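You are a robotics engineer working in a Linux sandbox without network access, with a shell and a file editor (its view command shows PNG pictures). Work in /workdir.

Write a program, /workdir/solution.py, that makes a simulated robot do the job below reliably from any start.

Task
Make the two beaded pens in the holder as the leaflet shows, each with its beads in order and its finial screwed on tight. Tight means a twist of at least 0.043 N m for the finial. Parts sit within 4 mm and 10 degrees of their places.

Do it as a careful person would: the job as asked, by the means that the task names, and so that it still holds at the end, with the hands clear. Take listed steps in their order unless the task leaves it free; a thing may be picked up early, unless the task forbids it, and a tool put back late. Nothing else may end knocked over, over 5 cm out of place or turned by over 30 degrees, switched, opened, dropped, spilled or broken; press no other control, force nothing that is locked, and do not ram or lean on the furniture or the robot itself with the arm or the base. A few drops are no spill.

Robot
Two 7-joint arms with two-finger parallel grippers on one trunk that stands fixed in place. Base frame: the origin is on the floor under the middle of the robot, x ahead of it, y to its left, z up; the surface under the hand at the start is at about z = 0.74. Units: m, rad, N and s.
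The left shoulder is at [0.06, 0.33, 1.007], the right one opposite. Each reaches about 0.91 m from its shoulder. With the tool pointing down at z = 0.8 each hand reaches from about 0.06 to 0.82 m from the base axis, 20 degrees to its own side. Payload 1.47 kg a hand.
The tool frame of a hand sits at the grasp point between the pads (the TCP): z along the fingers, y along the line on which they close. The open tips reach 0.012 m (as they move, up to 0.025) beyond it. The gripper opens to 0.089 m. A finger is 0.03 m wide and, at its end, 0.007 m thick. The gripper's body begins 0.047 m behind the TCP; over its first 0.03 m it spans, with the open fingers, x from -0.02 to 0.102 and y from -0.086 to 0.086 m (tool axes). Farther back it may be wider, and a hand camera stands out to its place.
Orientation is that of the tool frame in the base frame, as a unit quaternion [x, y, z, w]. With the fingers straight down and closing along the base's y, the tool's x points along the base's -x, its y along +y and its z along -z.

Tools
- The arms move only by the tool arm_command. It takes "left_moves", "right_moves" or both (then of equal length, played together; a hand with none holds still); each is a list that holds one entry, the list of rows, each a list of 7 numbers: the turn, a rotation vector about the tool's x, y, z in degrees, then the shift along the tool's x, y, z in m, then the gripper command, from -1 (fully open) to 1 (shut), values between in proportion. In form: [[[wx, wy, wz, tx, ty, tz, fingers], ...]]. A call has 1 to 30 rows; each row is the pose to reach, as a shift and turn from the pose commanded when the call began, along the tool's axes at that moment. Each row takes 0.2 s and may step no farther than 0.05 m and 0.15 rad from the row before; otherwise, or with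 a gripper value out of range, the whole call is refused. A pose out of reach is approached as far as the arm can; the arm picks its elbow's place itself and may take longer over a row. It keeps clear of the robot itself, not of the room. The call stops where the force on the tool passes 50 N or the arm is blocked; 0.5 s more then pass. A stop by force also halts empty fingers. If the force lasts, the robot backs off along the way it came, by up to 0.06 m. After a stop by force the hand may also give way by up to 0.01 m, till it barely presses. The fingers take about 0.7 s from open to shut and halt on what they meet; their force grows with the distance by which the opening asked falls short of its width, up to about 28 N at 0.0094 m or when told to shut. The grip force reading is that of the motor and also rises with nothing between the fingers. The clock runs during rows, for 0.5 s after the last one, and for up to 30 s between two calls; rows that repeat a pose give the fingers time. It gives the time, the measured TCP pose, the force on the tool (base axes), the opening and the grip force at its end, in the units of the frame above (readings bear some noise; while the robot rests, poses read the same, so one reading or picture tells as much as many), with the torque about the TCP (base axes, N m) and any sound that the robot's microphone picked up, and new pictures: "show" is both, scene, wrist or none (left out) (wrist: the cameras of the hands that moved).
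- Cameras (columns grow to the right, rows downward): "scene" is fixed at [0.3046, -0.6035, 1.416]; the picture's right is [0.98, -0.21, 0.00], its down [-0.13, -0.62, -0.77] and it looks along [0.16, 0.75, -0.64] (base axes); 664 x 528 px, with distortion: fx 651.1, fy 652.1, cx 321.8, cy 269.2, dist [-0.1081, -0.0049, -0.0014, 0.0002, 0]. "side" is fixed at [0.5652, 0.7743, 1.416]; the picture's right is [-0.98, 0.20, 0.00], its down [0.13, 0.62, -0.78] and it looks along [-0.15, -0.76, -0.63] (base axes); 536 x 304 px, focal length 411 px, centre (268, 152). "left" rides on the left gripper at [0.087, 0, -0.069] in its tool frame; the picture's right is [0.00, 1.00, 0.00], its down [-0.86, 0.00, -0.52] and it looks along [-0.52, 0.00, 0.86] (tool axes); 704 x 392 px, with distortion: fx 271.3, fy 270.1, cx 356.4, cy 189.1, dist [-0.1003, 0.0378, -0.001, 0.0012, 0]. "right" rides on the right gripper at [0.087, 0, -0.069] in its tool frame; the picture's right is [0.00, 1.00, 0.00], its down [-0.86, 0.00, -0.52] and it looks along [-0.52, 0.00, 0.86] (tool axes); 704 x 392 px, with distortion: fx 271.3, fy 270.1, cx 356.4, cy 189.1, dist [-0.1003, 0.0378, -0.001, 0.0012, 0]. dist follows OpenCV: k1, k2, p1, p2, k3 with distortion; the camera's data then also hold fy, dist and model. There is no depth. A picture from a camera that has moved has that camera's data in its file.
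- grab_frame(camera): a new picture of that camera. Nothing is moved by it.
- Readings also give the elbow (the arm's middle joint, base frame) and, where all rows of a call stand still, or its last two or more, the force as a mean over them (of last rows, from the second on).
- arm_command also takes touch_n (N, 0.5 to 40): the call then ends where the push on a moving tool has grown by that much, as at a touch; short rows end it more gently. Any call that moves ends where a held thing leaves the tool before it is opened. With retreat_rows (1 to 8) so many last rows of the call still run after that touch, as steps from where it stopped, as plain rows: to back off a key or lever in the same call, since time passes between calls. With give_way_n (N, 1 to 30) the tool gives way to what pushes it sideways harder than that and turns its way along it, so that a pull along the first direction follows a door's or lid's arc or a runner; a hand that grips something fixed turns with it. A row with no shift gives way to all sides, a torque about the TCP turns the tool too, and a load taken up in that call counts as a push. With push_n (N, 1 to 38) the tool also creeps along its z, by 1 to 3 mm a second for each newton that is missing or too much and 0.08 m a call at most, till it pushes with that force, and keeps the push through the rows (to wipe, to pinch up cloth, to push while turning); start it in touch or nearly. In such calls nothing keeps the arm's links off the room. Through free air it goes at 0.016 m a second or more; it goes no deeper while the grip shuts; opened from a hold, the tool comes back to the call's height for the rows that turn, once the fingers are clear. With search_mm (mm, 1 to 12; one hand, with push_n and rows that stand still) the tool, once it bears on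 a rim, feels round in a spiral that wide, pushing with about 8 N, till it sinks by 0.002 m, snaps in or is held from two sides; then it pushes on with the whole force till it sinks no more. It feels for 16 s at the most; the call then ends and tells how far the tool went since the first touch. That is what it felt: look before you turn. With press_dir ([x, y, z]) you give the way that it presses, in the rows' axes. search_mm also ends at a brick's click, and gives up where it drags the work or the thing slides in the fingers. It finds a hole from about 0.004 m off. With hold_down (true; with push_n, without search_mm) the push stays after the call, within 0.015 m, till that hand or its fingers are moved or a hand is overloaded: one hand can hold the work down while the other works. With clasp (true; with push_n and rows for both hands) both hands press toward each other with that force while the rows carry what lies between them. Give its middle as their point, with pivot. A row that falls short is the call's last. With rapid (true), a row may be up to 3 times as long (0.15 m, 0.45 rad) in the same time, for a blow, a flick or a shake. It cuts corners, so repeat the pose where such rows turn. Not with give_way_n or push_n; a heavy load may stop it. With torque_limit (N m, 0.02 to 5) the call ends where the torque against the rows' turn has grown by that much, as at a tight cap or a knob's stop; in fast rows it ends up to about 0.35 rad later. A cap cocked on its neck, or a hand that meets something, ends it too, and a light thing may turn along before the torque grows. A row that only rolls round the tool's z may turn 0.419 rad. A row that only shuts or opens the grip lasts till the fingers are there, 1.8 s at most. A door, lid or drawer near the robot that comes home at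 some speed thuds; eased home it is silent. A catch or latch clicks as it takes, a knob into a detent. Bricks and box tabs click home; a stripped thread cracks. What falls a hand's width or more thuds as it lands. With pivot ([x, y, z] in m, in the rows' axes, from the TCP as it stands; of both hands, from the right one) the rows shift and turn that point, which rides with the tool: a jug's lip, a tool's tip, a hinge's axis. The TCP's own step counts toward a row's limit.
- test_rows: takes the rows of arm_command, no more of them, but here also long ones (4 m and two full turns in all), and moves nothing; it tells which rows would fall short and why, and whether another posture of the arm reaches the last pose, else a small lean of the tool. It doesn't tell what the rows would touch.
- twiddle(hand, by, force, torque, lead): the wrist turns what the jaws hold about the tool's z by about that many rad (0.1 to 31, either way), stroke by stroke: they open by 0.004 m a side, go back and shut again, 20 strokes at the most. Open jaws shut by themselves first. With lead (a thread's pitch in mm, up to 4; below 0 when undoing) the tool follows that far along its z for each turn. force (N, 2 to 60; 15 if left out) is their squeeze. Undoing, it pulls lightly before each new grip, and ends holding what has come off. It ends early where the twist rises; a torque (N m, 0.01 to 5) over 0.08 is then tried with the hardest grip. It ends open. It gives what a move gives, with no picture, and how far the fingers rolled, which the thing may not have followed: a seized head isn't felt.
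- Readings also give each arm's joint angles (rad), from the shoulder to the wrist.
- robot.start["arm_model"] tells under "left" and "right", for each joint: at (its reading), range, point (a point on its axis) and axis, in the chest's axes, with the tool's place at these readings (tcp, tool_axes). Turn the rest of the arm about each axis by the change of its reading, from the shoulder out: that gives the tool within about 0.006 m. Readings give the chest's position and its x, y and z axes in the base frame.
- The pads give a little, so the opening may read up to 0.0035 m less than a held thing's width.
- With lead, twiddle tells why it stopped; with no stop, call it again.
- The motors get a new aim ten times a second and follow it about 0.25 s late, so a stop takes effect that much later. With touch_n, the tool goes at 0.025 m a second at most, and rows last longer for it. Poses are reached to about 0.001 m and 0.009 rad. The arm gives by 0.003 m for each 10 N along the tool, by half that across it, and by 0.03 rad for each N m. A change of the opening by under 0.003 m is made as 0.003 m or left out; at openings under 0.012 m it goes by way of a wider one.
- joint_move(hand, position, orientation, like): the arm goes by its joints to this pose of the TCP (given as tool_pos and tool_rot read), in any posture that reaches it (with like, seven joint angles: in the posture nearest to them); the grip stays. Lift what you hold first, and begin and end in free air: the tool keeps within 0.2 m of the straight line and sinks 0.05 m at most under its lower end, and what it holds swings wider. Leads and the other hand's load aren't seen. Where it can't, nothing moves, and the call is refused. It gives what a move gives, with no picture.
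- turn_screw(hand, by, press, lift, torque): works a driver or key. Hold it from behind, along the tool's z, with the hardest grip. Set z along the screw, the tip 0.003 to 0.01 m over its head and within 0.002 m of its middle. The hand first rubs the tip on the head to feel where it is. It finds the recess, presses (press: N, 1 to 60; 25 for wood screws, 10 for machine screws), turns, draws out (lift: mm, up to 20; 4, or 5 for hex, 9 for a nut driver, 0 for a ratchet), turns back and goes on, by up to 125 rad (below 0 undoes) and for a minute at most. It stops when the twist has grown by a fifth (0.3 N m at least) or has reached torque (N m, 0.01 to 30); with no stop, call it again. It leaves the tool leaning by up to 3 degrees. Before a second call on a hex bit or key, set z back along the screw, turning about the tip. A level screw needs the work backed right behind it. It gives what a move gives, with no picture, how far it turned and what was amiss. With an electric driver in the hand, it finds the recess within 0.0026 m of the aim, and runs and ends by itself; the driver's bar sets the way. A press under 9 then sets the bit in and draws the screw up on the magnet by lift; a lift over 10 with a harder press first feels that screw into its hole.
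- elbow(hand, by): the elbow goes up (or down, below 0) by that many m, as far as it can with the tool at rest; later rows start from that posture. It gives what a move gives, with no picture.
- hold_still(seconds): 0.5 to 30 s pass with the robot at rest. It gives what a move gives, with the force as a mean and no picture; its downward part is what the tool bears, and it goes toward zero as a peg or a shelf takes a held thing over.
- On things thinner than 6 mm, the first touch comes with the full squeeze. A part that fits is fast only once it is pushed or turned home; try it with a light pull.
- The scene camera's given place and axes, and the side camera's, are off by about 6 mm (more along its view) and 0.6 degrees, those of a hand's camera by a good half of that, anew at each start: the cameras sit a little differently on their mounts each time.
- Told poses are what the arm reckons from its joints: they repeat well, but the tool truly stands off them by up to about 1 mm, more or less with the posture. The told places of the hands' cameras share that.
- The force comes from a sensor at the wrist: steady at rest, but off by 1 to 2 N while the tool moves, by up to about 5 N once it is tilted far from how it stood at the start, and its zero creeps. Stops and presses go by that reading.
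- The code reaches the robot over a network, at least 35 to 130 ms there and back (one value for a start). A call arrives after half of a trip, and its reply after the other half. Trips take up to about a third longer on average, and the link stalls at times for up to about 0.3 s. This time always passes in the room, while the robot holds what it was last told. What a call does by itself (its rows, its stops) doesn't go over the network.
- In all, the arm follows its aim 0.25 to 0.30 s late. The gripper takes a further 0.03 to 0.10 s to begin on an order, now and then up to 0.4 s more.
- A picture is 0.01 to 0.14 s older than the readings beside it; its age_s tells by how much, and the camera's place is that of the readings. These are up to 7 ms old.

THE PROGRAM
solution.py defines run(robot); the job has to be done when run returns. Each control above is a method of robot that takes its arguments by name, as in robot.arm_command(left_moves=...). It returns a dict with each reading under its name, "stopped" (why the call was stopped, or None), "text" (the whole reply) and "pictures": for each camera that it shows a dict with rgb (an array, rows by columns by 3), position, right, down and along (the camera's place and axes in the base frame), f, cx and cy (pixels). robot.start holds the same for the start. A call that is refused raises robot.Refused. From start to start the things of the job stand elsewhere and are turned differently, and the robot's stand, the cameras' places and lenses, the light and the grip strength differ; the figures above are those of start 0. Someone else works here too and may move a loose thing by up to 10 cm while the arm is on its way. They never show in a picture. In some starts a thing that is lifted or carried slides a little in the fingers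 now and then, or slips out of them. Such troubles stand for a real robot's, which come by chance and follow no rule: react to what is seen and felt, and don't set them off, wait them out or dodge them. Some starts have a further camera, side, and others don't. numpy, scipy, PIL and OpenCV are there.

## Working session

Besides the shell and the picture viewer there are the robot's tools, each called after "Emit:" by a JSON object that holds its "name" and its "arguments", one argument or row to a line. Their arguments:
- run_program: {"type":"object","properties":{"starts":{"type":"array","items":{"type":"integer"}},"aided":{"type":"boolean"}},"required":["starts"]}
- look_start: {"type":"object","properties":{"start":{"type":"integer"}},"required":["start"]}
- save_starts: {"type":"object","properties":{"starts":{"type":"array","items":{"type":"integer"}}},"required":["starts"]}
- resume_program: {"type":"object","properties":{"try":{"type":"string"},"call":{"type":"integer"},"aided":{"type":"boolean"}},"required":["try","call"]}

Start 0 reads:
clock: 0.0
left_tool_pos: [0.4153, 0.3346, 1.0195]
left_tool_rot: [0.0, 1.0, -0.001, 0.001]
left_ft_force: [0.0, 0.0, 0.0]
left_wrist_torque: [0.0, 0.0, 0.0]
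left_grip_width: 0.0888
left_finger_force: 0.0
left_joint angles: [0.782, -0.543, -0.646, 2.283, -0.326, 1.319, -2.848]
left_elbow: [0.0, 0.434, 1.279]
right_tool_pos: [0.461, -0.0364, 1.0059]
right_tool_rot: [-0.001, 1.0, 0.0, -0.001]
right_ft_force: [0.0, 0.0, 0.0]
right_wrist_torque: [0.0, 0.0, 0.0]
right_grip_width: 0.0888
right_finger_force: 0.1
right_joint angles: [0.476, 0.07, 0.161, 1.847, -0.012, 1.227, -2.503]
right_elbow: [0.1209, -0.2891, 1.2961]
chest position: [-0.0, -0.0001, 1.0071]
chest axes: [[1.0, 0.0004, 0.0], [-0.0004, 1.0, 0.0], [0.0, 0.0, 1.0]]
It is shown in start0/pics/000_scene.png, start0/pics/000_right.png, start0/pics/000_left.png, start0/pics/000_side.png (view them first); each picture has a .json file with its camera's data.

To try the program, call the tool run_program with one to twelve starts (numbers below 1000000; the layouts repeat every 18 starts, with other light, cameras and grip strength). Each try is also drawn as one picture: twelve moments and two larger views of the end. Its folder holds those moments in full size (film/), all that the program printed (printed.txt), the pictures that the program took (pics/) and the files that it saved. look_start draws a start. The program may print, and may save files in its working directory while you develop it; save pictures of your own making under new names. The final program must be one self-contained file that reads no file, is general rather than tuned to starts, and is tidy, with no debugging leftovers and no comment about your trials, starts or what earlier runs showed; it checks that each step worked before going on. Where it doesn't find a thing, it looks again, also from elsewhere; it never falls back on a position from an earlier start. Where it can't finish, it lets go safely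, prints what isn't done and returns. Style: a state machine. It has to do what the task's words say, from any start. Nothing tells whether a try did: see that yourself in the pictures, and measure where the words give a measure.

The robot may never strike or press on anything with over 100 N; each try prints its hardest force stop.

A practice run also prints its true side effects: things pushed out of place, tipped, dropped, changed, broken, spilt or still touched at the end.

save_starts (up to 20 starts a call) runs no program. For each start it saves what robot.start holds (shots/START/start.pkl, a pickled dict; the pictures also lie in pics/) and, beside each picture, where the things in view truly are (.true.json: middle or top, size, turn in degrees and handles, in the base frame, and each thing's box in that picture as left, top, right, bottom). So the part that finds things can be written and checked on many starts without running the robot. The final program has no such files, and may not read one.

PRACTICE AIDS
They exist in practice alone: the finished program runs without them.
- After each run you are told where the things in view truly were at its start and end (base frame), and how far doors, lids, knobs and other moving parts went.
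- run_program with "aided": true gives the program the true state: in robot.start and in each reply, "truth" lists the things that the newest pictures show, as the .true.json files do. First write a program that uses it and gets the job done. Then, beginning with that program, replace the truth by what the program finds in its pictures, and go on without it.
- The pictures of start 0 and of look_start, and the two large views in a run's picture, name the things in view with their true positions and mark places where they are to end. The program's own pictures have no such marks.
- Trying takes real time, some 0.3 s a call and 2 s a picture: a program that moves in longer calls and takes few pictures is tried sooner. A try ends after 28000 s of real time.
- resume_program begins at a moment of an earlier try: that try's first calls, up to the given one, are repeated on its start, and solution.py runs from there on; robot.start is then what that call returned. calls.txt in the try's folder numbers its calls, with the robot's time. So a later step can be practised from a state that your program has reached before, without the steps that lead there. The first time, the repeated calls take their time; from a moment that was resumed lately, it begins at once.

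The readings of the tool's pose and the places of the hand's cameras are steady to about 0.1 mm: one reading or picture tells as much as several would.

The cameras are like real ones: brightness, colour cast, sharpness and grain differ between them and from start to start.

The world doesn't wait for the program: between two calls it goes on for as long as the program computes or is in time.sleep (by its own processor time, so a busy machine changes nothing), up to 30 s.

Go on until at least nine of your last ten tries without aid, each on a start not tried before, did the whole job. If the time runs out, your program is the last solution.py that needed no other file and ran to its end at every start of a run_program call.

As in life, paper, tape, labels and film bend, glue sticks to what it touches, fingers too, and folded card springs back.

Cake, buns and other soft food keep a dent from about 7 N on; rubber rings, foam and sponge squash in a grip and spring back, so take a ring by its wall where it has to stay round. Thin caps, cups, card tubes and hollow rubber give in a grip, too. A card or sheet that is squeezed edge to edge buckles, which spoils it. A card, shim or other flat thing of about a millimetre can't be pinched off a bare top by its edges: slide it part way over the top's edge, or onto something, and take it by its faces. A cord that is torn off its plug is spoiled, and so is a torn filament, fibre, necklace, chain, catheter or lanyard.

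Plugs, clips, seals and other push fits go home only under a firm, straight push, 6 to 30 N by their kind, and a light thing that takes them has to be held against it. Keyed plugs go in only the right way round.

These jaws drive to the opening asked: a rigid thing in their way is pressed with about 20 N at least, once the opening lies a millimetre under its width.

```bash
cd /workdir; ls -laR . | head -50; nproc; free -g; python3 -V; python3 -c "import cv2, scipy, numpy; print(cv2.__version__, scipy.__version__, numpy.__version__)"
```

```text
.:
total 16
drwxr-xr-x  4 agent agent 4096 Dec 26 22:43 .
drwxr-xr-x 22 root  root  4096 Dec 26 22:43 ..
drwxr-xr-x  2 agent agent 4096 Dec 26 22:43 pics
drwxr-xr-x  3 agent agent 4096 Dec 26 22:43 start0

./pics:
total 8
drwxr-xr-x 2 agent agent 4096 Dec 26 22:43 .
drwxr-xr-x 4 agent agent 4096 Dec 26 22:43 ..

./start0:
total 12
drwxr-xr-x 3 agent agent 4096 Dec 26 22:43 .
drwxr-xr-x 4 agent agent 4096 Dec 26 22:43 ..
drwxr-xr-x 2 agent agent 4096 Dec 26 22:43 pics

./start0/pics:
total 1432
drwxr-xr-x 2 agent agent   4096 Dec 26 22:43 .
drwxr-xr-x 3 agent agent   4096 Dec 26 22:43 ..
-rw-r--r-- 1 agent agent    273 Jan  1  1970 000_left.json
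-rw-r--r-- 1 agent agent 359536 Jan  1  1970 000_left.png
-rw-r--r-- 1 agent agent    275 Jan  1  1970 000_right.json
-rw-r--r-- 1 agent agent 400146 Jan  1  1970 000_right.png
-rw-r--r-- 1 agent agent    278 Jan  1  1970 000_scene.json
-rw-r--r-- 1 agent agent 435319 Jan  1  1970 000_scene.png
-rw-r--r-- 1 agent agent    195 Jan  1  1970 000_side.json
-rw-r--r-- 1 agent agent 240668 Jan  1  1970 000_side.png
2
               total        used        free      shared  buff/cache   available
Mem:               3           0           3           0           0           3
Swap:              0           0           0
Python 3.13.15
4.12.0 1.16.1 2.3.5
```

View /workdir/start0/pics/000_scene.png

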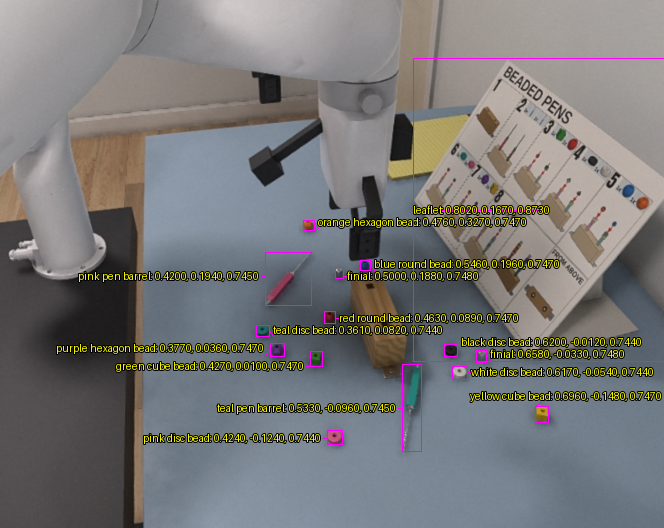

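View /workdir/start0/pics/000_right.png

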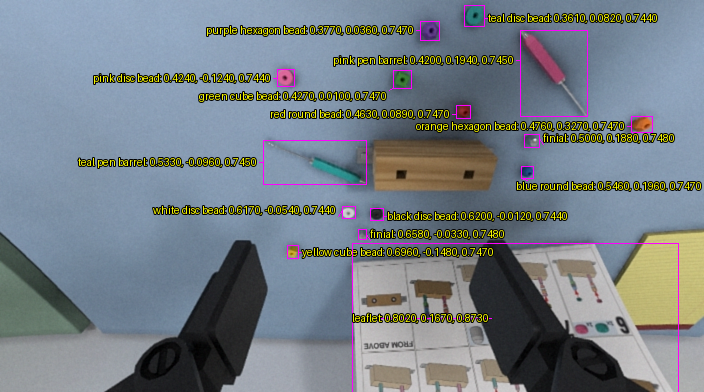

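View /workdir/start0/pics/000_left.png

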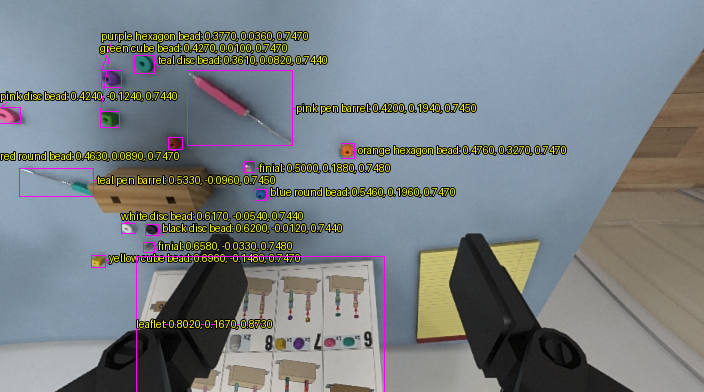

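View /workdir/start0/pics/000_side.png

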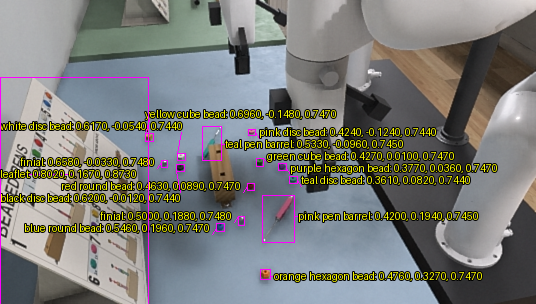

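Emit:
{"name": "save_starts", "arguments": {
  "starts": [0,1,2,3,4,5,6,7,8,9,10,11,12,13,14,15,16,17]
}}

```text
shots/0: start.pkl, pics/000_scene.true.json, pics/000_right.true.json, pics/000_left.true.json, pics/000_side.true.json
shots/1: start.pkl, pics/000_scene.true.json, pics/000_right.true.json, pics/000_left.true.json, pics/000_side.true.json
shots/2: start.pkl, pics/000_scene.true.json, pics/000_right.true.json, pics/000_left.true.json, pics/000_side.true.json
shots/3: start.pkl, pics/000_scene.true.json, pics/000_right.true.json, pics/000_left.true.json, pics/000_side.true.json
shots/4: start.pkl, pics/000_scene.true.json, pics/000_right.true.json, pics/000_left.true.json, pics/000_side.true.json
shots/5: start.pkl, pics/000_scene.true.json, pics/000_right.true.json, pics/000_left.true.json, pics/000_side.true.json
shots/6: start.pkl, pics/000_scene.true.json, pics/000_right.true.json, pics/000_left.true.json, pics/000_side.true.json
shots/7: start.pkl, pics/000_scene.true.json, pics/000_right.true.json, pics/000_left.true.json, pics/000_side.true.json
shots/8: start.pkl, pics/000_scene.true.json, pics/000_right.true.json, pics/000_left.true.json, pics/000_side.true.json
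shots/9: start.pkl, pics/000_scene.true.json, pics/000_right.true.json, pics/000_left.true.json, pics/000_side.true.json
shots/10: start.pkl, pics/000_scene.true.json, pics/000_right.true.json, pics/000_left.true.json, pics/000_side.true.json
shots/11: start.pkl, pics/000_scene.true.json, pics/000_right.true.json, pics/000_left.true.json, pics/000_side.true.json
shots/12: start.pkl, pics/000_scene.true.json, pics/000_right.true.json, pics/000_left.true.json, pics/000_side.true.json
shots/13: start.pkl, pics/000_scene.true.json, pics/000_right.true.json, pics/000_left.true.json, pics/000_side.true.json
shots/14: start.pkl, pics/000_scene.true.json, pics/000_right.true.json, pics/000_left.true.json, pics/000_side.true.json
shots/15: start.pkl, pics/000_scene.true.json, pics/000_right.true.json, pics/000_left.true.json, pics/000_side.true.json
shots/16: start.pkl, pics/000_scene.true.json, pics/000_right.true.json, pics/000_left.true.json, pics/000_side.true.json
shots/17: start.pkl, pics/000_scene.true.json, pics/000_right.true.json, pics/000_left.true.json, pics/000_side.true.json
```

```bash
cd /workdir; cat start0/pics/*.json; ls -R shots | head -40
```

```text
{"position": [0.3288, 0.3343, 1.0885], "right": [0.0003, 1.0, -0.002], "down": [0.8555, 0.0007, 0.5179], "along": [0.5179, -0.0019, -0.8555], "f": 271.3, "cx": 356.4, "cy": 189.1, "fy": 270.1, "dist": [-0.1003, 0.0378, -0.001, 0.0012, 0], "model": "radial", "age_s": 0.028}{"position": [0.374, -0.0367, 1.0755], "right": [-0.0015, 1.0, -0.0009], "down": [0.8566, 0.0017, 0.5161], "along": [0.5161, -0.0001, -0.8566], "f": 271.3, "cx": 356.4, "cy": 189.1, "fy": 270.1, "dist": [-0.1003, 0.0378, -0.001, 0.0012, 0], "model": "radial", "age_s": 0.034}{"position": [0.3046, -0.6035, 1.416], "right": [0.9785, -0.2062, 0.0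], "down": [-0.1312, -0.6225, -0.7715], "along": [0.1591, 0.7549, -0.6362], "f": 651.1, "cx": 321.8, "cy": 269.2, "fy": 652.1, "dist": [-0.1081, -0.0049, -0.0014, 0.0002, 0], "model": "radial", "age_s": 0.025}{"position": [0.5652, 0.7743, 1.416], "right": [-0.9801, 0.1986, 0.0], "down": [0.1255, 0.619, -0.7753], "along": [-0.154, -0.7598, -0.6316], "f": 410.6, "cx": 268.0, "cy": 152.0, "age_s": 0.047}shots:
0
1
10
11
12
13
14
15
16
17
2
3
4
5
6
7
8
9

shots/0:
pics
start.pkl

shots/0/pics:
000_left.json
000_left.png
000_left.true.json
000_right.json
000_right.png
000_right.true.json
000_scene.json
000_scene.png
000_scene.true.json
000_side.json
000_side.png
000_side.true.json

shots/1:
pics
```

```bash
cd /workdir; cat shots/0/pics/000_scene.true.json; echo; python3 -c "
import pickle
s=pickle.load(open('shots/0/start.pkl','rb'))
for k,v in s.items():
    if k=='pictures':
        for c,p in v.items(): print(c,{a:(b.shape if a=='rgb' else b) for a,b in p.items()})
    else: print(k,':',v)
"
```

```text
{"time_s": 0.0, "things": [{"name": "pink pen barrel", "centre": [0.42, 0.194, 0.745], "size": [0.011, 0.011, 0.147], "yaw": -129.0, "tilt": 90, "foot_top_z": [0.74, 0.751], "box": [265, 252, 311, 305]}, {"name": "red round bead", "centre": [0.463, 0.089, 0.747], "size": [0.015, 0.016, 0.014], "yaw": 17.0, "tilt": 0, "foot_top_z": [0.74, 0.754], "box": [324, 311, 335, 323]}, {"name": "white disc bead", "centre": [0.617, -0.054, 0.744], "size": [0.018, 0.019, 0.008], "yaw": 9.0, "tilt": 0, "foot_top_z": [0.74, 0.748], "box": [452, 366, 467, 379]}, {"name": "orange hexagon bead", "centre": [0.476, 0.327, 0.747], "size": [0.016, 0.019, 0.015], "yaw": -93.0, "tilt": 0, "foot_top_z": [0.74, 0.755], "box": [303, 220, 314, 230]}, {"name": "pink disc bead", "centre": [0.424, -0.124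, 0.744], "size": [0.018, 0.019, 0.008], "yaw": 143.0, "tilt": 0, "foot_top_z": [0.74, 0.748], "box": [327, 430, 342, 444]}, {"name": "yellow cube bead", "centre": [0.696, -0.148, 0.747], "size": [0.02, 0.02, 0.014], "yaw": 20.0, "tilt": 0, "foot_top_z": [0.74, 0.754], "box": [535, 406, 548, 422]}, {"name": "teal pen barrel", "centre": [0.533, -0.096, 0.745], "size": [0.011, 0.011, 0.147], "yaw": 65.0, "tilt": 90, "foot_top_z": [0.74, 0.751], "box": [402, 364, 421, 451]}, {"name": "green cube bead", "centre": [0.427, 0.01, 0.747], "size": [0.02, 0.02, 0.014], "yaw": 23.0, "tilt": 0, "foot_top_z": [0.74, 0.754], "box": [310, 351, 322, 366]}, {"name": "black disc bead", "centre": [0.62, -0.012, 0.744], "size": [0.018, 0.019, 0.008], "yaw": 34.0, "tilt": 0, "foot_top_z": [0.74, 0.748], "box": [444, 344, 457, 356]}, {"name": "blue round bead", "centre": [0.546, 0.196, 0.747], "size": [0.015, 0.016, 0.014], "yaw": 90.0, "tilt": 0, "foot_top_z": [0.74, 0.754], "box": [360, 260, 370, 270]}, {"name": "teal disc bead", "centre": [0.361, 0.082, 0.744], "size": [0.018, 0.019, 0.008], "yaw": -134.0, "tilt": 0, "foot_top_z": [0.74, 0.748], "box": [256, 325, 269, 336]}, {"name": "purple hexagon bead", "centre": [0.377, 0.036, 0.747], "size": [0.016, 0.019, 0.015], "yaw": -165.0, "tilt": 0, "foot_top_z": [0.74, 0.755], "box": [270, 343, 284, 356]}, {"name": "finial", "centre": [0.5, 0.188, 0.748], "size": [0.013, 0.013, 0.015], "yaw": 13.0, "tilt": 0, "foot_top_z": [0.74, 0.755], "box": [335, 267, 343, 278]}, {"name": "finial", "centre": [0.658, -0.033, 0.748], "size": [0.013, 0.013, 0.015], "yaw": -125.0, "tilt": 0, "foot_top_z": [0.74, 0.755], "box": [476, 350, 486, 362]}, {"name": "leaflet", "centre": [0.802, 0.167, 0.873], "size": [0.42, 0.193, 0.265], "yaw": -85.0, "tilt": 0, "foot_top_z":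 [0.74, 1.005], "box": [413, 58, 672, 361]}]}
stopped : None
text : clock: 0.0
left_tool_pos: [0.4153, 0.3346, 1.0195]
left_tool_rot: [0.0, 1.0, -0.001, 0.001]
left_ft_force: [0.0, 0.0, 0.0]
left_wrist_torque: [0.0, 0.0, 0.0]
left_grip_width: 0.0888
left_finger_force: 0.0
left_joint angles: [0.782, -0.543, -0.646, 2.283, -0.326, 1.319, -2.848]
left_elbow: [0.0, 0.434, 1.279]
right_tool_pos: [0.461, -0.0364, 1.0059]
right_tool_rot: [-0.001, 1.0, 0.0, -0.001]
right_ft_force: [0.0, 0.0, 0.0]
right_wrist_torque: [0.0, 0.0, 0.0]
right_grip_width: 0.0888
right_finger_force: 0.1
right_joint angles: [0.476, 0.07, 0.161, 1.847, -0.012, 1.227, -2.503]
right_elbow: [0.1209, -0.2891, 1.2961]
chest position: [-0.0, -0.0001, 1.0071]
chest axes: [[1.0, 0.0004, 0.0], [-0.0004, 1.0, 0.0], [0.0, 0.0, 1.0]]
clock : 0.0
left_tool_pos : [0.4153, 0.3346, 1.0195]
left_tool_rot : [0.0, 1.0, -0.001, 0.001]
left_ft_force : [0.0, 0.0, 0.0]
left_wrist_torque : [0.0, 0.0, 0.0]
left_grip_width : 0.0888
left_finger_force : 0.0
left_joint angles : [0.782, -0.543, -0.646, 2.283, -0.326, 1.319, -2.848]
left_elbow : [0.0, 0.434, 1.279]
right_tool_pos : [0.461, -0.0364, 1.0059]
right_tool_rot : [-0.001, 1.0, 0.0, -0.001]
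right_ft_force : [0.0, 0.0, 0.0]
right_wrist_torque : [0.0, 0.0, 0.0]
right_grip_width : 0.0888
right_finger_force : 0.1
right_joint angles : [0.476, 0.07, 0.161, 1.847, -0.012, 1.227, -2.503]
right_elbow : [0.1209, -0.2891, 1.2961]
chest position : [-0.0, -0.0001, 1.0071]
chest axes : [[1.0, 0.0004, 0.0], [-0.0004, 1.0, 0.0], [0.0, 0.0, 1.0]]
scene {'position': array([ 0.3046, -0.6035,  1.416 ]), 'right': array([ 0.9785, -0.2062,  0.    ]), 'down': array([-0.1312, -0.6225, -0.7715]), 'along': array([ 0.1591,  0.7549, -0.6362]), 'f': 651.1, 'cx': 321.8, 'cy': 269.2, 'fy': 652.1, 'dist': array([-0.1081, -0.0049, -0.0014,  0.0002,  0.    ]), 'model': 'radial', 'age_s': 0.025, 'rgb': (528, 664, 3)}
right {'position': array([ 0.374 , -0.0367,  1.0755]), 'right': array([-1.5e-03,  1.0e+00, -9.0e-04]), 'down': array([0.8566, 0.0017, 0.5161]), 'along': array([ 5.161e-01, -1.000e-04, -8.566e-01]), 'f': 271.3, 'cx': 356.4, 'cy': 189.1, 'fy': 270.1, 'dist': array([-0.1003,  0.0378, -0.001 ,  0.0012,  0.    ]), 'model': 'radial', 'age_s': 0.034, 'rgb': (392, 704, 3)}
left {'position': array([0.3288, 0.3343, 1.0885]), 'right': array([ 3.e-04,  1.e+00, -2.e-03]), 'down': array([8.555e-01, 7.000e-04, 5.179e-01]), 'along': array([ 0.5179, -0.0019, -0.8555]), 'f': 271.3, 'cx': 356.4, 'cy': 189.1, 'fy': 270.1, 'dist': array([-0.1003,  0.0378, -0.001 ,  0.0012,  0.    ]), 'model': 'radial', 'age_s': 0.028, 'rgb': (392, 704, 3)}
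side {'position': array([0.5652, 0.7743, 1.416 ]), 'right': array([-0.9801,  0.1986,  0.    ]), 'down': array([ 0.1255,  0.619 , -0.7753]), 'along': array([-0.154 , -0.7598, -0.6316]), 'f': 410.6, 'cx': 268.0, 'cy': 152.0, 'age_s': 0.047, 'rgb': (304, 536, 3)}
arm_model : {'left': {'at': [0.78226, -0.54367, -0.6456, 2.28307, -0.3262, 1.32034, -2.84873], 'range': [[-3.05433, 3.05433], [-2.02458, 2.05949], [-3.05433, 3.05433], [-0.05236, 3.15905], [-3.05433, 3.05433], [-1.65806, 3.10669], [-3.05433, 3.05433]], 'point': [[0.06, 0.33, 0.0], [0.06, 0.33, 0.0], [-0.0475, 0.4368, 0.2508], [0.0002, 0.4339, 0.2725], [0.3425, 0.3566, 0.2591], [0.3425, 0.3566, 0.2591], [0.4154, 0.3345, 0.1622]], 'axis': [[0.0, 0.0, -1.0], [0.7049, 0.7093, 0.0], [0.3669, -0.3646, -0.8559], [0.1979, 0.9295, -0.3112], [-0.9278, 0.2801, 0.2466], [0.2888, 0.9574, -0.0007], [-0.0011, 0.001, 1.0]], 'slides': [False, False, False, False, False, False, False], 'tcp': [0.4155, 0.3344, 0.0124], 'tool_axes': [[-1.0, 0.0001, -0.0011], [0.0001, 1.0, -0.001], [0.0011, -0.001, -1.0]]}, 'right': {'at': [0.47682, 0.07034, 0.1604, 1.84656, -0.01134, 1.22662, -2.50245], 'range': [[-3.05433, 3.05433], [-2.02458, 2.05949], [-3.05433, 3.05433], [-0.05236, 3.15905], [-3.05433, 3.05433], [-1.65806, 3.10669], [-3.05433, 3.05433]], 'point': [[0.06, -0.33, 0.0], [0.06, -0.33, 0.0], [0.0783, -0.3205, 0.2923], [0.1204, -0.2894, 0.2886], [0.4003, -0.0817, 0.2457], [0.4003, -0.0817, 0.2457], [0.4611, -0.0363, 0.1486]], 'axis': [[0.0, 0.0, 1.0], [-0.459, 0.8885, 0.0], [0.0625, 0.0323, 0.9975], [-0.5946, 0.804, 0.0112], [0.7543, 0.5626, -0.3384], [-0.5977, 0.8017, 0.0005], [-0.0011, -0.0002, -1.0]], 'slides': [False, False, False, False, False, False, False], 'tcp': [0.461, -0.0364, -0.0012], 'tool_axes': [[-1.0, -0.0016, 0.0011],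 [-0.0016, 1.0, -0.0001], [-0.0011, -0.0002, -1.0]]}}
```

```bash
cd /workdir; mkdir -p tmp; python3 -c "
from PIL import Image
im=Image.open('shots/0/pics/000_scene.png').crop((400,50,664,370)); im.resize((im.width*4,im.height*4),Image.LANCZOS).save('tmp/a.png')
ims=[Image.open(f'shots/{i}/pics/000_scene.png') for i in range(18)]
for k in range(3):
    W,H=664,528
    m=Image.new('RGB',(W*3,H*2))
    for j in range(6): m.paste(ims[k*6+j],((j%3)*W,(j//3)*H))
    m.save(f'tmp/m{k}.png')
print([i.size for i in ims])
"
```

```text
[(664, 528), (664, 528), (664, 528), (664, 528), (664, 528), (664, 528), (664, 528), (664, 528), (664, 528), (664, 528), (664, 528), (664, 528), (664, 528), (664, 528), (664, 528), (664, 528), (664, 528), (664, 528)]
```

View /workdir/tmp/a.png

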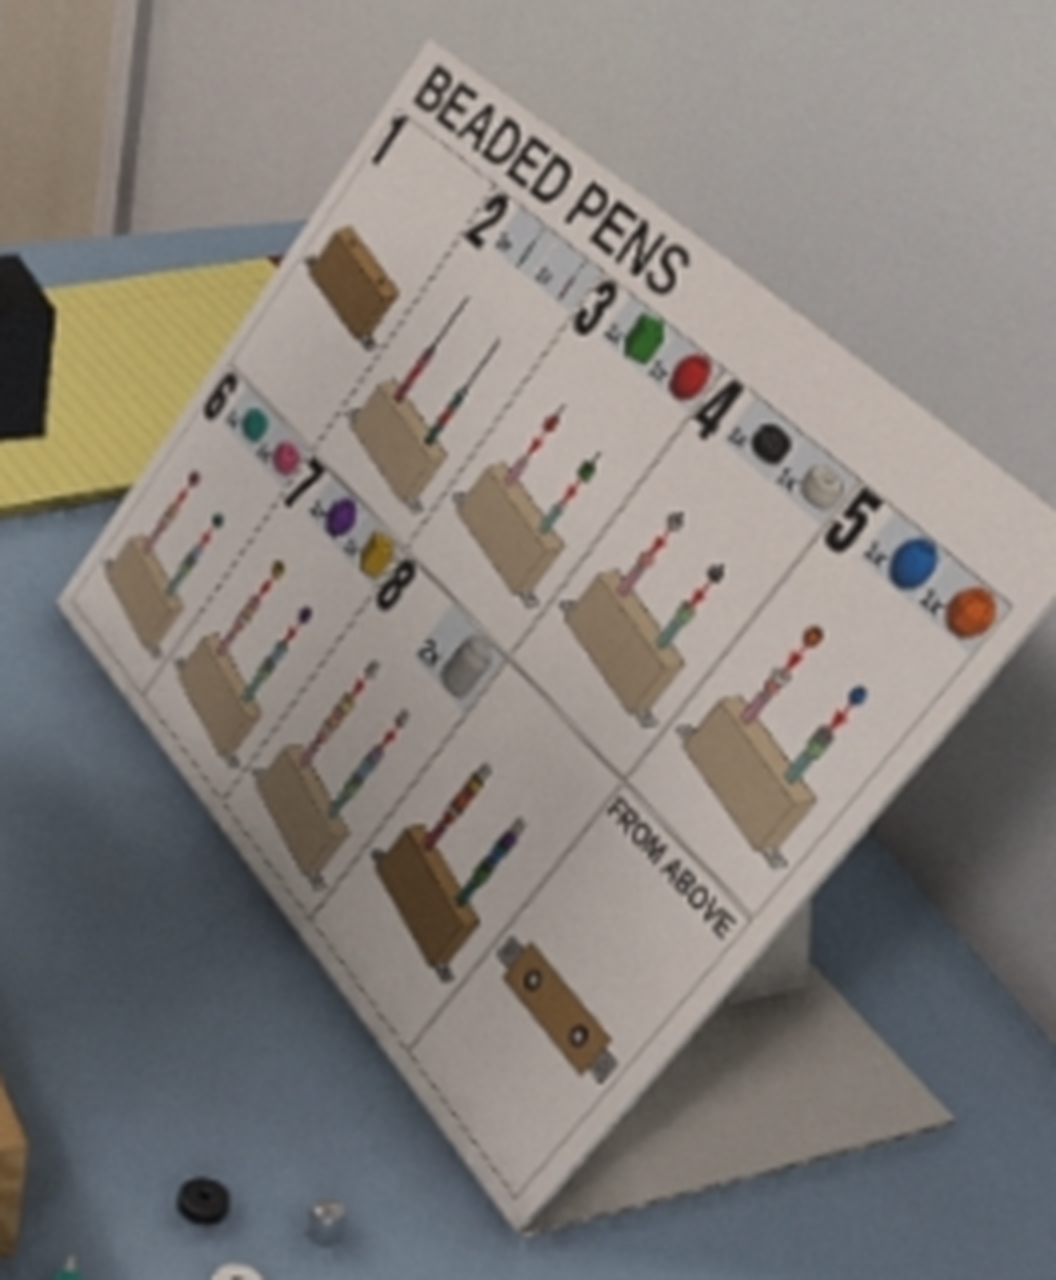

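View /workdir/tmp/m0.png

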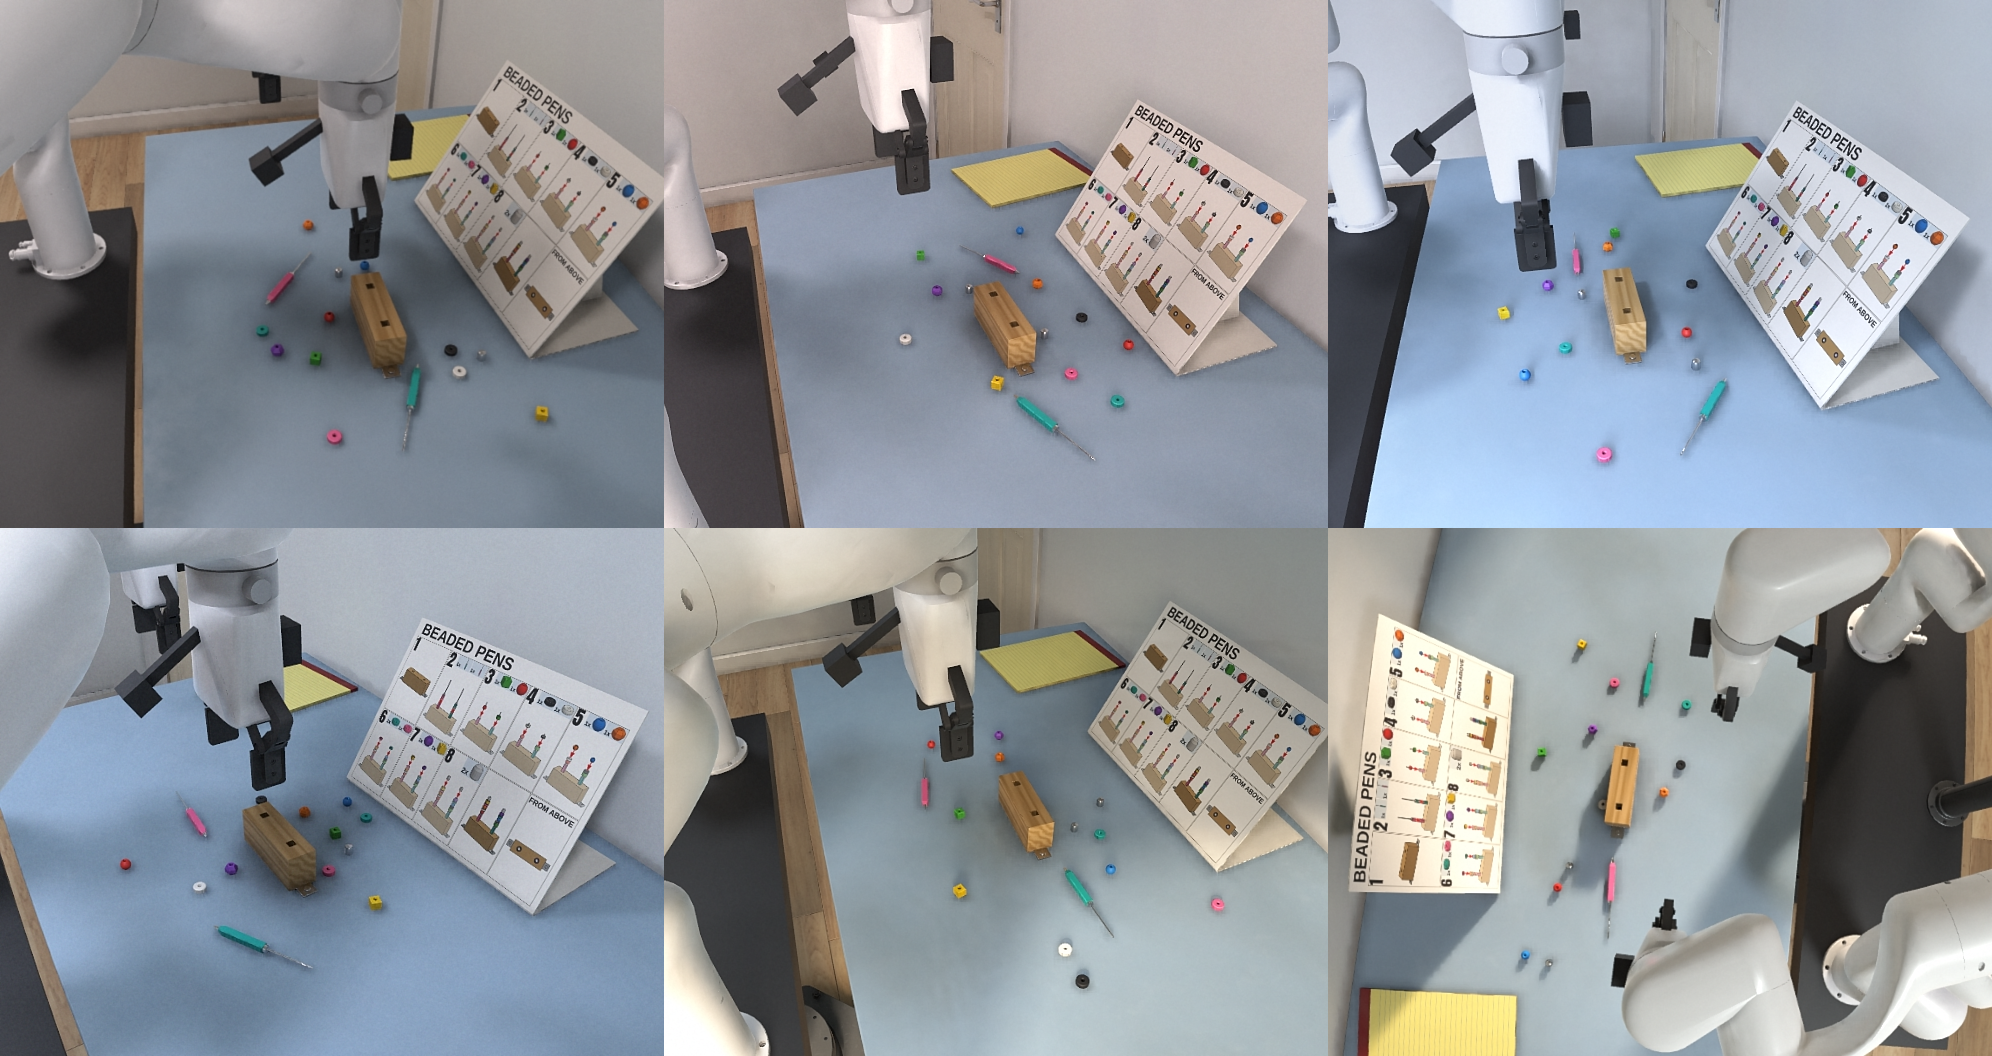

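View /workdir/tmp/m1.png

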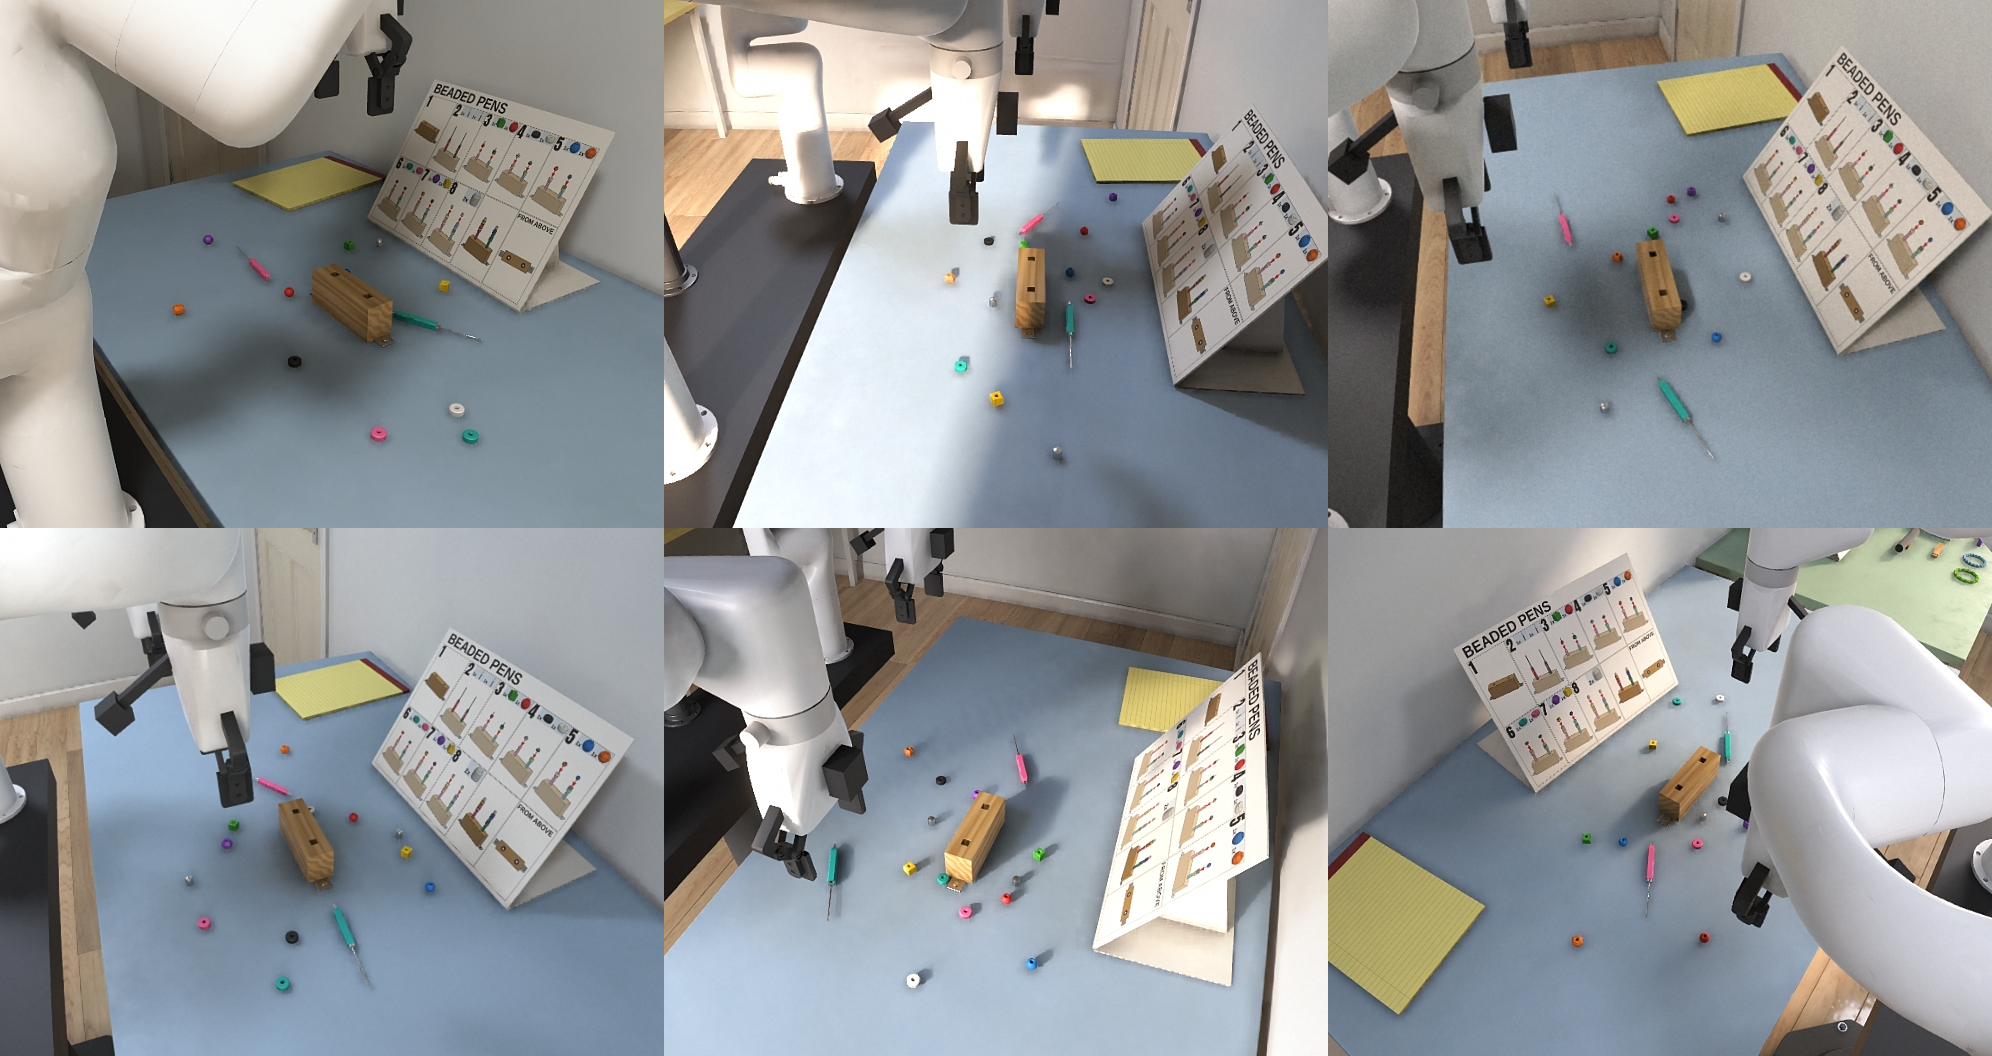

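View /workdir/tmp/m2.png

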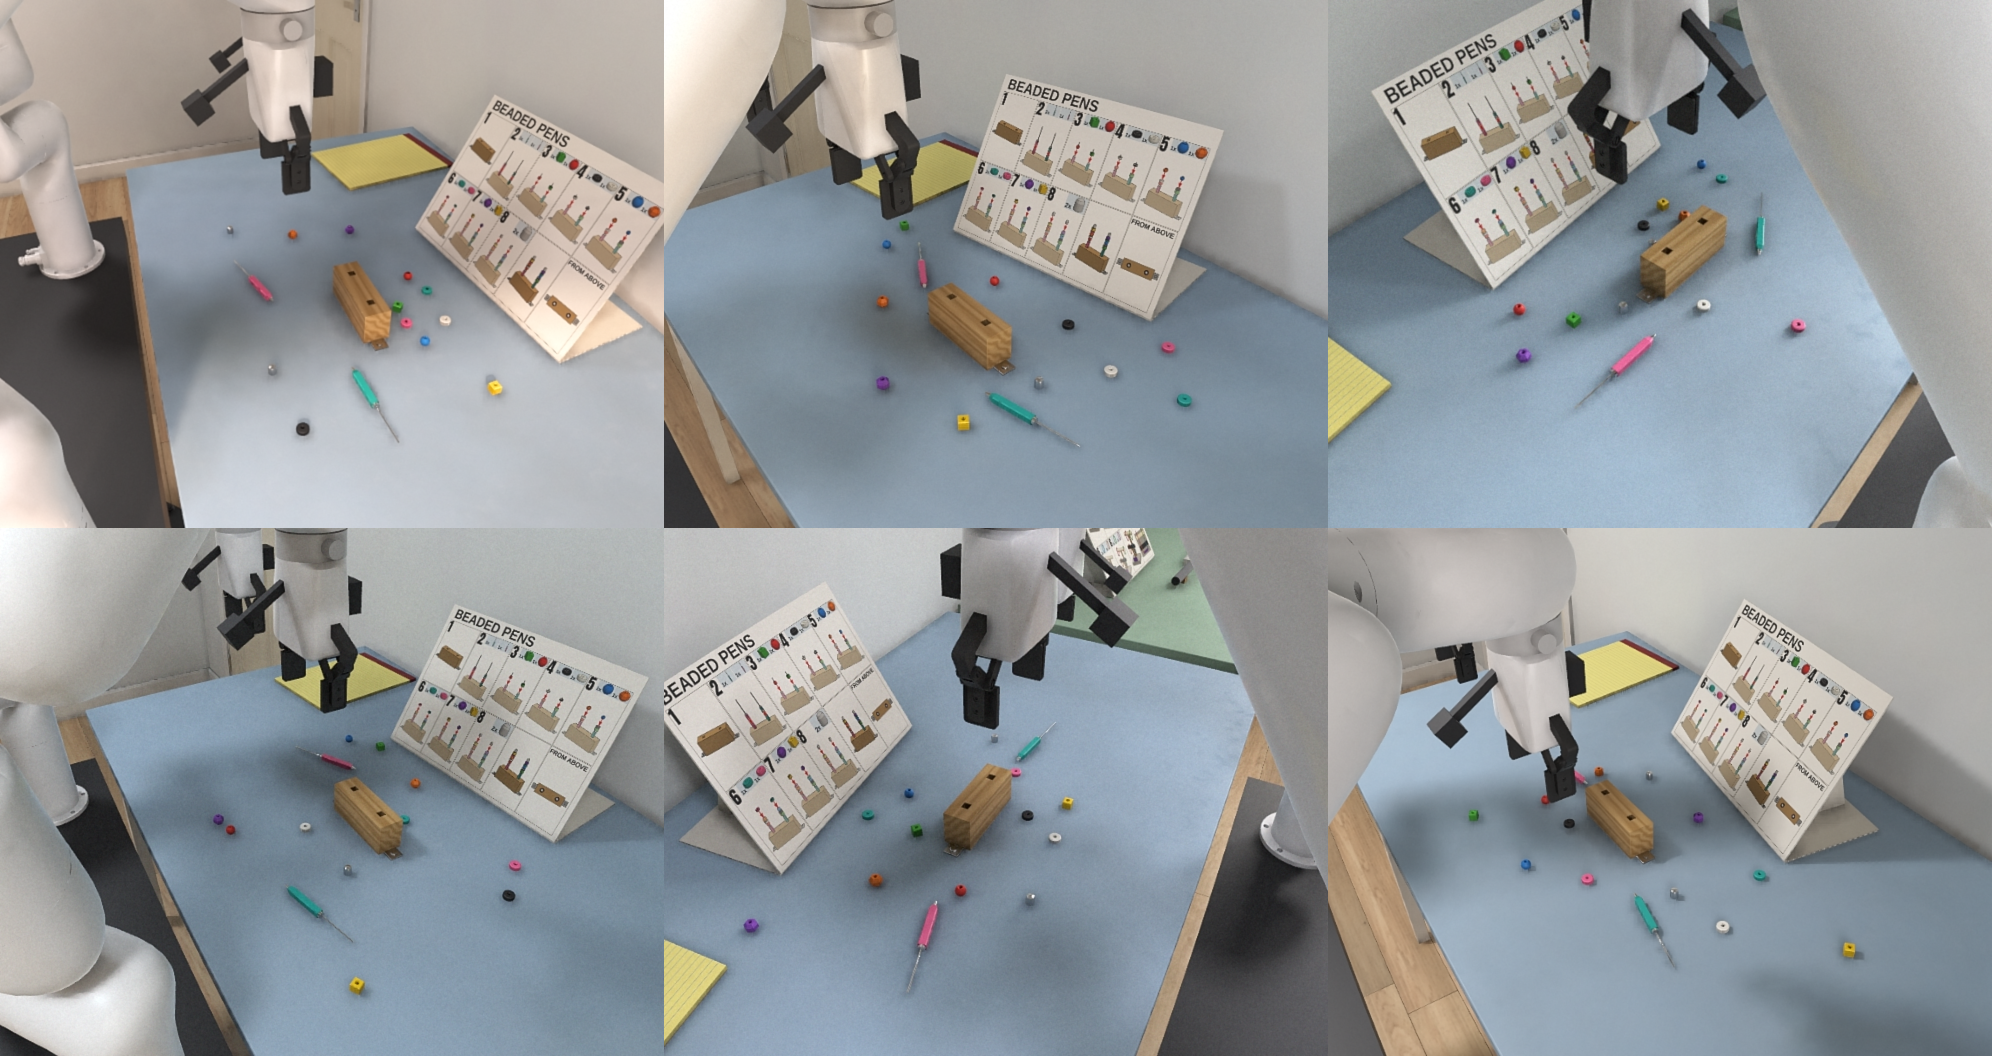

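```bash
cd /workdir; cat > truth.py <<'E'
import json,glob,pickle,numpy as np
def truth(s):
    d={}
    for f in glob.glob(f'shots/{s}/pics/*.true.json'):
        for t in json.load(open(f))['things']:
            k=(t['name'],tuple(t['centre']))
            d[k]=t
    return list(d.values())
def start(s): return pickle.load(open(f'shots/{s}/start.pkl','rb'))
E
python3 -c "
from truth import *
allp={}
for s in range(18):
    T=truth(s); st=start(s)
    print(s,len(T),list(st['pictures']),st['left_tool_pos'],st['right_tool_pos'],st['chest position'],st['pictures']['scene']['position'])
    print('   ',[(t['name'][:4],t['centre'],t['yaw']) for t in T if 'pen' in t['name'] or 'leaf' in t['name']])
    for t in T: allp.setdefault(t['name'],[]).append(t['centre']+[t['tilt']])
for k,v in allp.items():
    v=np.array(v); print(k,len(v),v.min(0),v.max(0))
"
```

```text
0 15 ['scene', 'right', 'left', 'side'] [0.4153, 0.3346, 1.0195] [0.461, -0.0364, 1.0059] [-0.0, -0.0001, 1.0071] [ 0.3046 -0.6035  1.416 ]
    [('pink', [0.42, 0.194, 0.745], -129.0), ('teal', [0.533, -0.096, 0.745], 65.0), ('leaf', [0.802, 0.167, 0.873], -85.0)]
1 14 ['scene', 'right', 'left', 'side'] [0.4294, 0.1732, 1.0438] [0.3634, -0.1444, 1.0999] [-0.0, 0.0001, 1.007] [ 0.2411 -0.6971  1.3455]
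    [('pink', [0.584, 0.16, 0.745], -63.0), ('teal', [0.513, -0.246, 0.745], 109.0)]
2 14 ['scene', 'right', 'left', 'side'] [0.4449, 0.1279, 1.0357] [0.4128, -0.3386, 1.0575] [0.0001, 0.0001, 1.007] [ 0.4305 -0.8304  1.3324]
    [('pink', [0.47, 0.107, 0.745], -93.0), ('teal', [0.598, -0.309, 0.745], 52.0)]
3 14 ['scene', 'right', 'left', 'side'] [0.445, 0.1288, 1.0476] [0.4034, -0.2265, 1.0456] [0.0, 0.0002, 1.007] [ 0.1803 -0.7238  1.3564]
    [('pink', [0.456, 0.124, 0.745], -93.0), ('teal', [0.42, -0.197, 0.745], 120.0)]
4 14 ['scene', 'right', 'left', 'side'] [0.3668, 0.1369, 1.0896] [0.3949, -0.2417, 1.1082] [-0.0001, -0.0, 1.007] [ 0.2695 -0.7429  1.4499]
    [('pink', [0.438, 0.105, 0.745], -104.0), ('teal', [0.6, -0.248, 0.745], 94.0)]
5 14 ['scene', 'right', 'left', 'side'] [0.4283, 0.3189, 1.0217] [0.3854, -0.0698, 1.068] [-0.0, 0.0, 1.007] [0.4502 0.2118 1.7698]
    [('pink', [0.522, 0.252, 0.745], -86.0), ('teal', [0.504, -0.198, 0.745], 88.0)]
6 14 ['scene', 'right', 'left', 'side'] [0.4443, 0.129, 1.0454] [0.4512, -0.2421, 1.1009] [0.0, 0.0002, 1.007] [ 0.0221 -0.8159  1.2559]
    [('pink', [0.488, 0.082, 0.745], -97.0), ('teal', [0.606, -0.247, 0.745], 114.0)]
7 14 ['scene', 'right', 'left', 'side'] [0.499, 0.3089, 1.0398] [0.4393, -0.1462, 1.0269] [-0.0, 0.0001, 1.0069] [ 0.5068 -0.7499  1.3795]
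    [('pink', [0.543, 0.245, 0.745], -123.0), ('teal', [0.589, -0.08, 0.745], 88.0)]
8 14 ['scene', 'right', 'left', 'side'] [0.4151, 0.2049, 1.0918] [0.3595, -0.1555, 1.1067] [-0.0001, -0.0001, 1.007] [ 0.4468 -0.5961  1.5102]
    [('pink', [0.44, 0.202, 0.745], -84.0), ('teal', [0.569, -0.222, 0.745], 109.0)]
9 14 ['scene', 'right', 'left', 'side'] [0.4114, 0.212, 1.0266] [0.4335, -0.1622, 1.056] [0.0001, -0.0, 1.007] [ 0.3625 -0.6143  1.364 ]
    [('pink', [0.562, 0.207, 0.745], -57.0), ('teal', [0.567, -0.202, 0.745], 85.0)]
10 14 ['scene', 'right', 'left', 'side'] [0.4523, 0.0981, 1.041] [0.5648, -0.3487, 1.0122] [-0.0, -0.0, 1.0068] [ 0.8703 -0.6524  1.4653]
    [('pink', [0.619, 0.124, 0.745], -62.0), ('teal', [0.445, -0.249, 0.745], 118.0)]
11 15 ['scene', 'right', 'left', 'side'] [0.3684, 0.1328, 1.0969] [0.5864, -0.2638, 1.0032] [-0.0, -0.0, 1.007] [0.3125 0.4143 1.5619]
    [('pink', [0.578, 0.047, 0.745], -58.0), ('teal', [0.638, -0.314, 0.745], 121.0), ('leaf', [0.932, -0.196, 0.873], -97.0)]
12 14 ['scene', 'right', 'left', 'side'] [0.4703, 0.2725, 1.0173] [0.3861, -0.0687, 1.0692] [-0.0001, 0.0, 1.0071] [ 0.2221 -0.65    1.3624]
    [('pink', [0.376, 0.143, 0.745], -76.0), ('teal', [0.468, -0.189, 0.745], 93.0)]
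13 14 ['scene', 'right', 'left', 'side'] [0.3871, 0.0586, 1.088] [0.4057, -0.2216, 1.068] [0.0002, 0.0001, 1.007] [ 0.1213 -0.751   1.3478]
    [('pink', [0.632, 0.058, 0.745], -121.0), ('teal', [0.536, -0.329, 0.745], 102.0)]
14 14 ['scene', 'right', 'left', 'side'] [0.4435, 0.2257, 1.0749] [0.4142, -0.2075, 1.0404] [-0.0, 0.0001, 1.0069] [0.1334 0.591  1.3952]
    [('pink', [0.471, 0.254, 0.745], -91.0), ('teal', [0.489, -0.095, 0.745], 121.0)]
15 14 ['scene', 'right', 'left', 'side'] [0.4546, 0.3024, 1.0267] [0.3854, -0.0704, 1.0661] [-0.0002, 0.0, 1.0071] [ 0.0851 -0.6218  1.3531]
    [('pink', [0.571, 0.22, 0.745], -65.0), ('teal', [0.355, -0.133, 0.745], 102.0)]
16 15 ['scene', 'right', 'left', 'side'] [0.3871, 0.0573, 1.1084] [0.4871, -0.305, 1.0118] [-0.0001, -0.0002, 1.007] [0.1695 0.5238 1.3862]
    [('pink', [0.472, 0.104, 0.745], -73.0), ('teal', [0.531, -0.387, 0.745], 85.0), ('leaf', [0.834, -0.107, 0.873], -84.0)]
17 14 ['scene', 'right', 'left', 'side'] [0.4724, 0.2329, 1.0001] [0.4312, -0.1667, 1.0423] [0.0001, -0.0001, 1.007] [ 0.2074 -0.7159  1.4485]
    [('pink', [0.634, 0.213, 0.745], -84.0), ('teal', [0.55, -0.214, 0.745], 78.0)]
pink pen barrel 18 [3.76e-01 4.70e-02 7.45e-01 9.00e+01] [ 0.634  0.254  0.745 90.   ]
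red round bead 18 [ 0.317 -0.181  0.747  0.   ] [0.707 0.265 0.747 0.   ]
white disc bead 18 [ 0.38  -0.405  0.744  0.   ] [0.725 0.099 0.744 0.   ]
orange hexagon bead 18 [ 0.316 -0.028  0.747  0.   ] [0.679 0.327 0.747 0.   ]
pink disc bead 18 [ 0.336 -0.379  0.744  0.   ] [0.784 0.164 0.744 0.   ]
yellow cube bead 18 [ 0.336 -0.401  0.747  0.   ] [0.749 0.014 0.747 0.   ]
teal pen barrel 18 [ 0.355 -0.387  0.745 90.   ] [ 6.38e-01 -8.00e-02  7.45e-01  9.00e+01]
green cube bead 18 [ 0.427 -0.083  0.747  0.   ] [0.726 0.231 0.747 0.   ]
black disc bead 18 [ 0.36  -0.37   0.744  0.   ] [0.709 0.158 0.744 0.   ]
blue round bead 18 [ 0.372 -0.269  0.747  0.   ] [0.776 0.374 0.747 0.   ]
teal disc bead 18 [ 0.361 -0.444  0.744  0.   ] [0.782 0.082 0.744 0.   ]
purple hexagon bead 18 [ 0.31  -0.157  0.747  0.   ] [0.751 0.334 0.747 0.   ]
finial 36 [ 0.35  -0.356  0.748  0.   ] [0.751 0.382 0.748 0.   ]
leaflet 3 [ 0.802 -0.196  0.873  0.   ] [0.932 0.167 0.873 0.   ]
```

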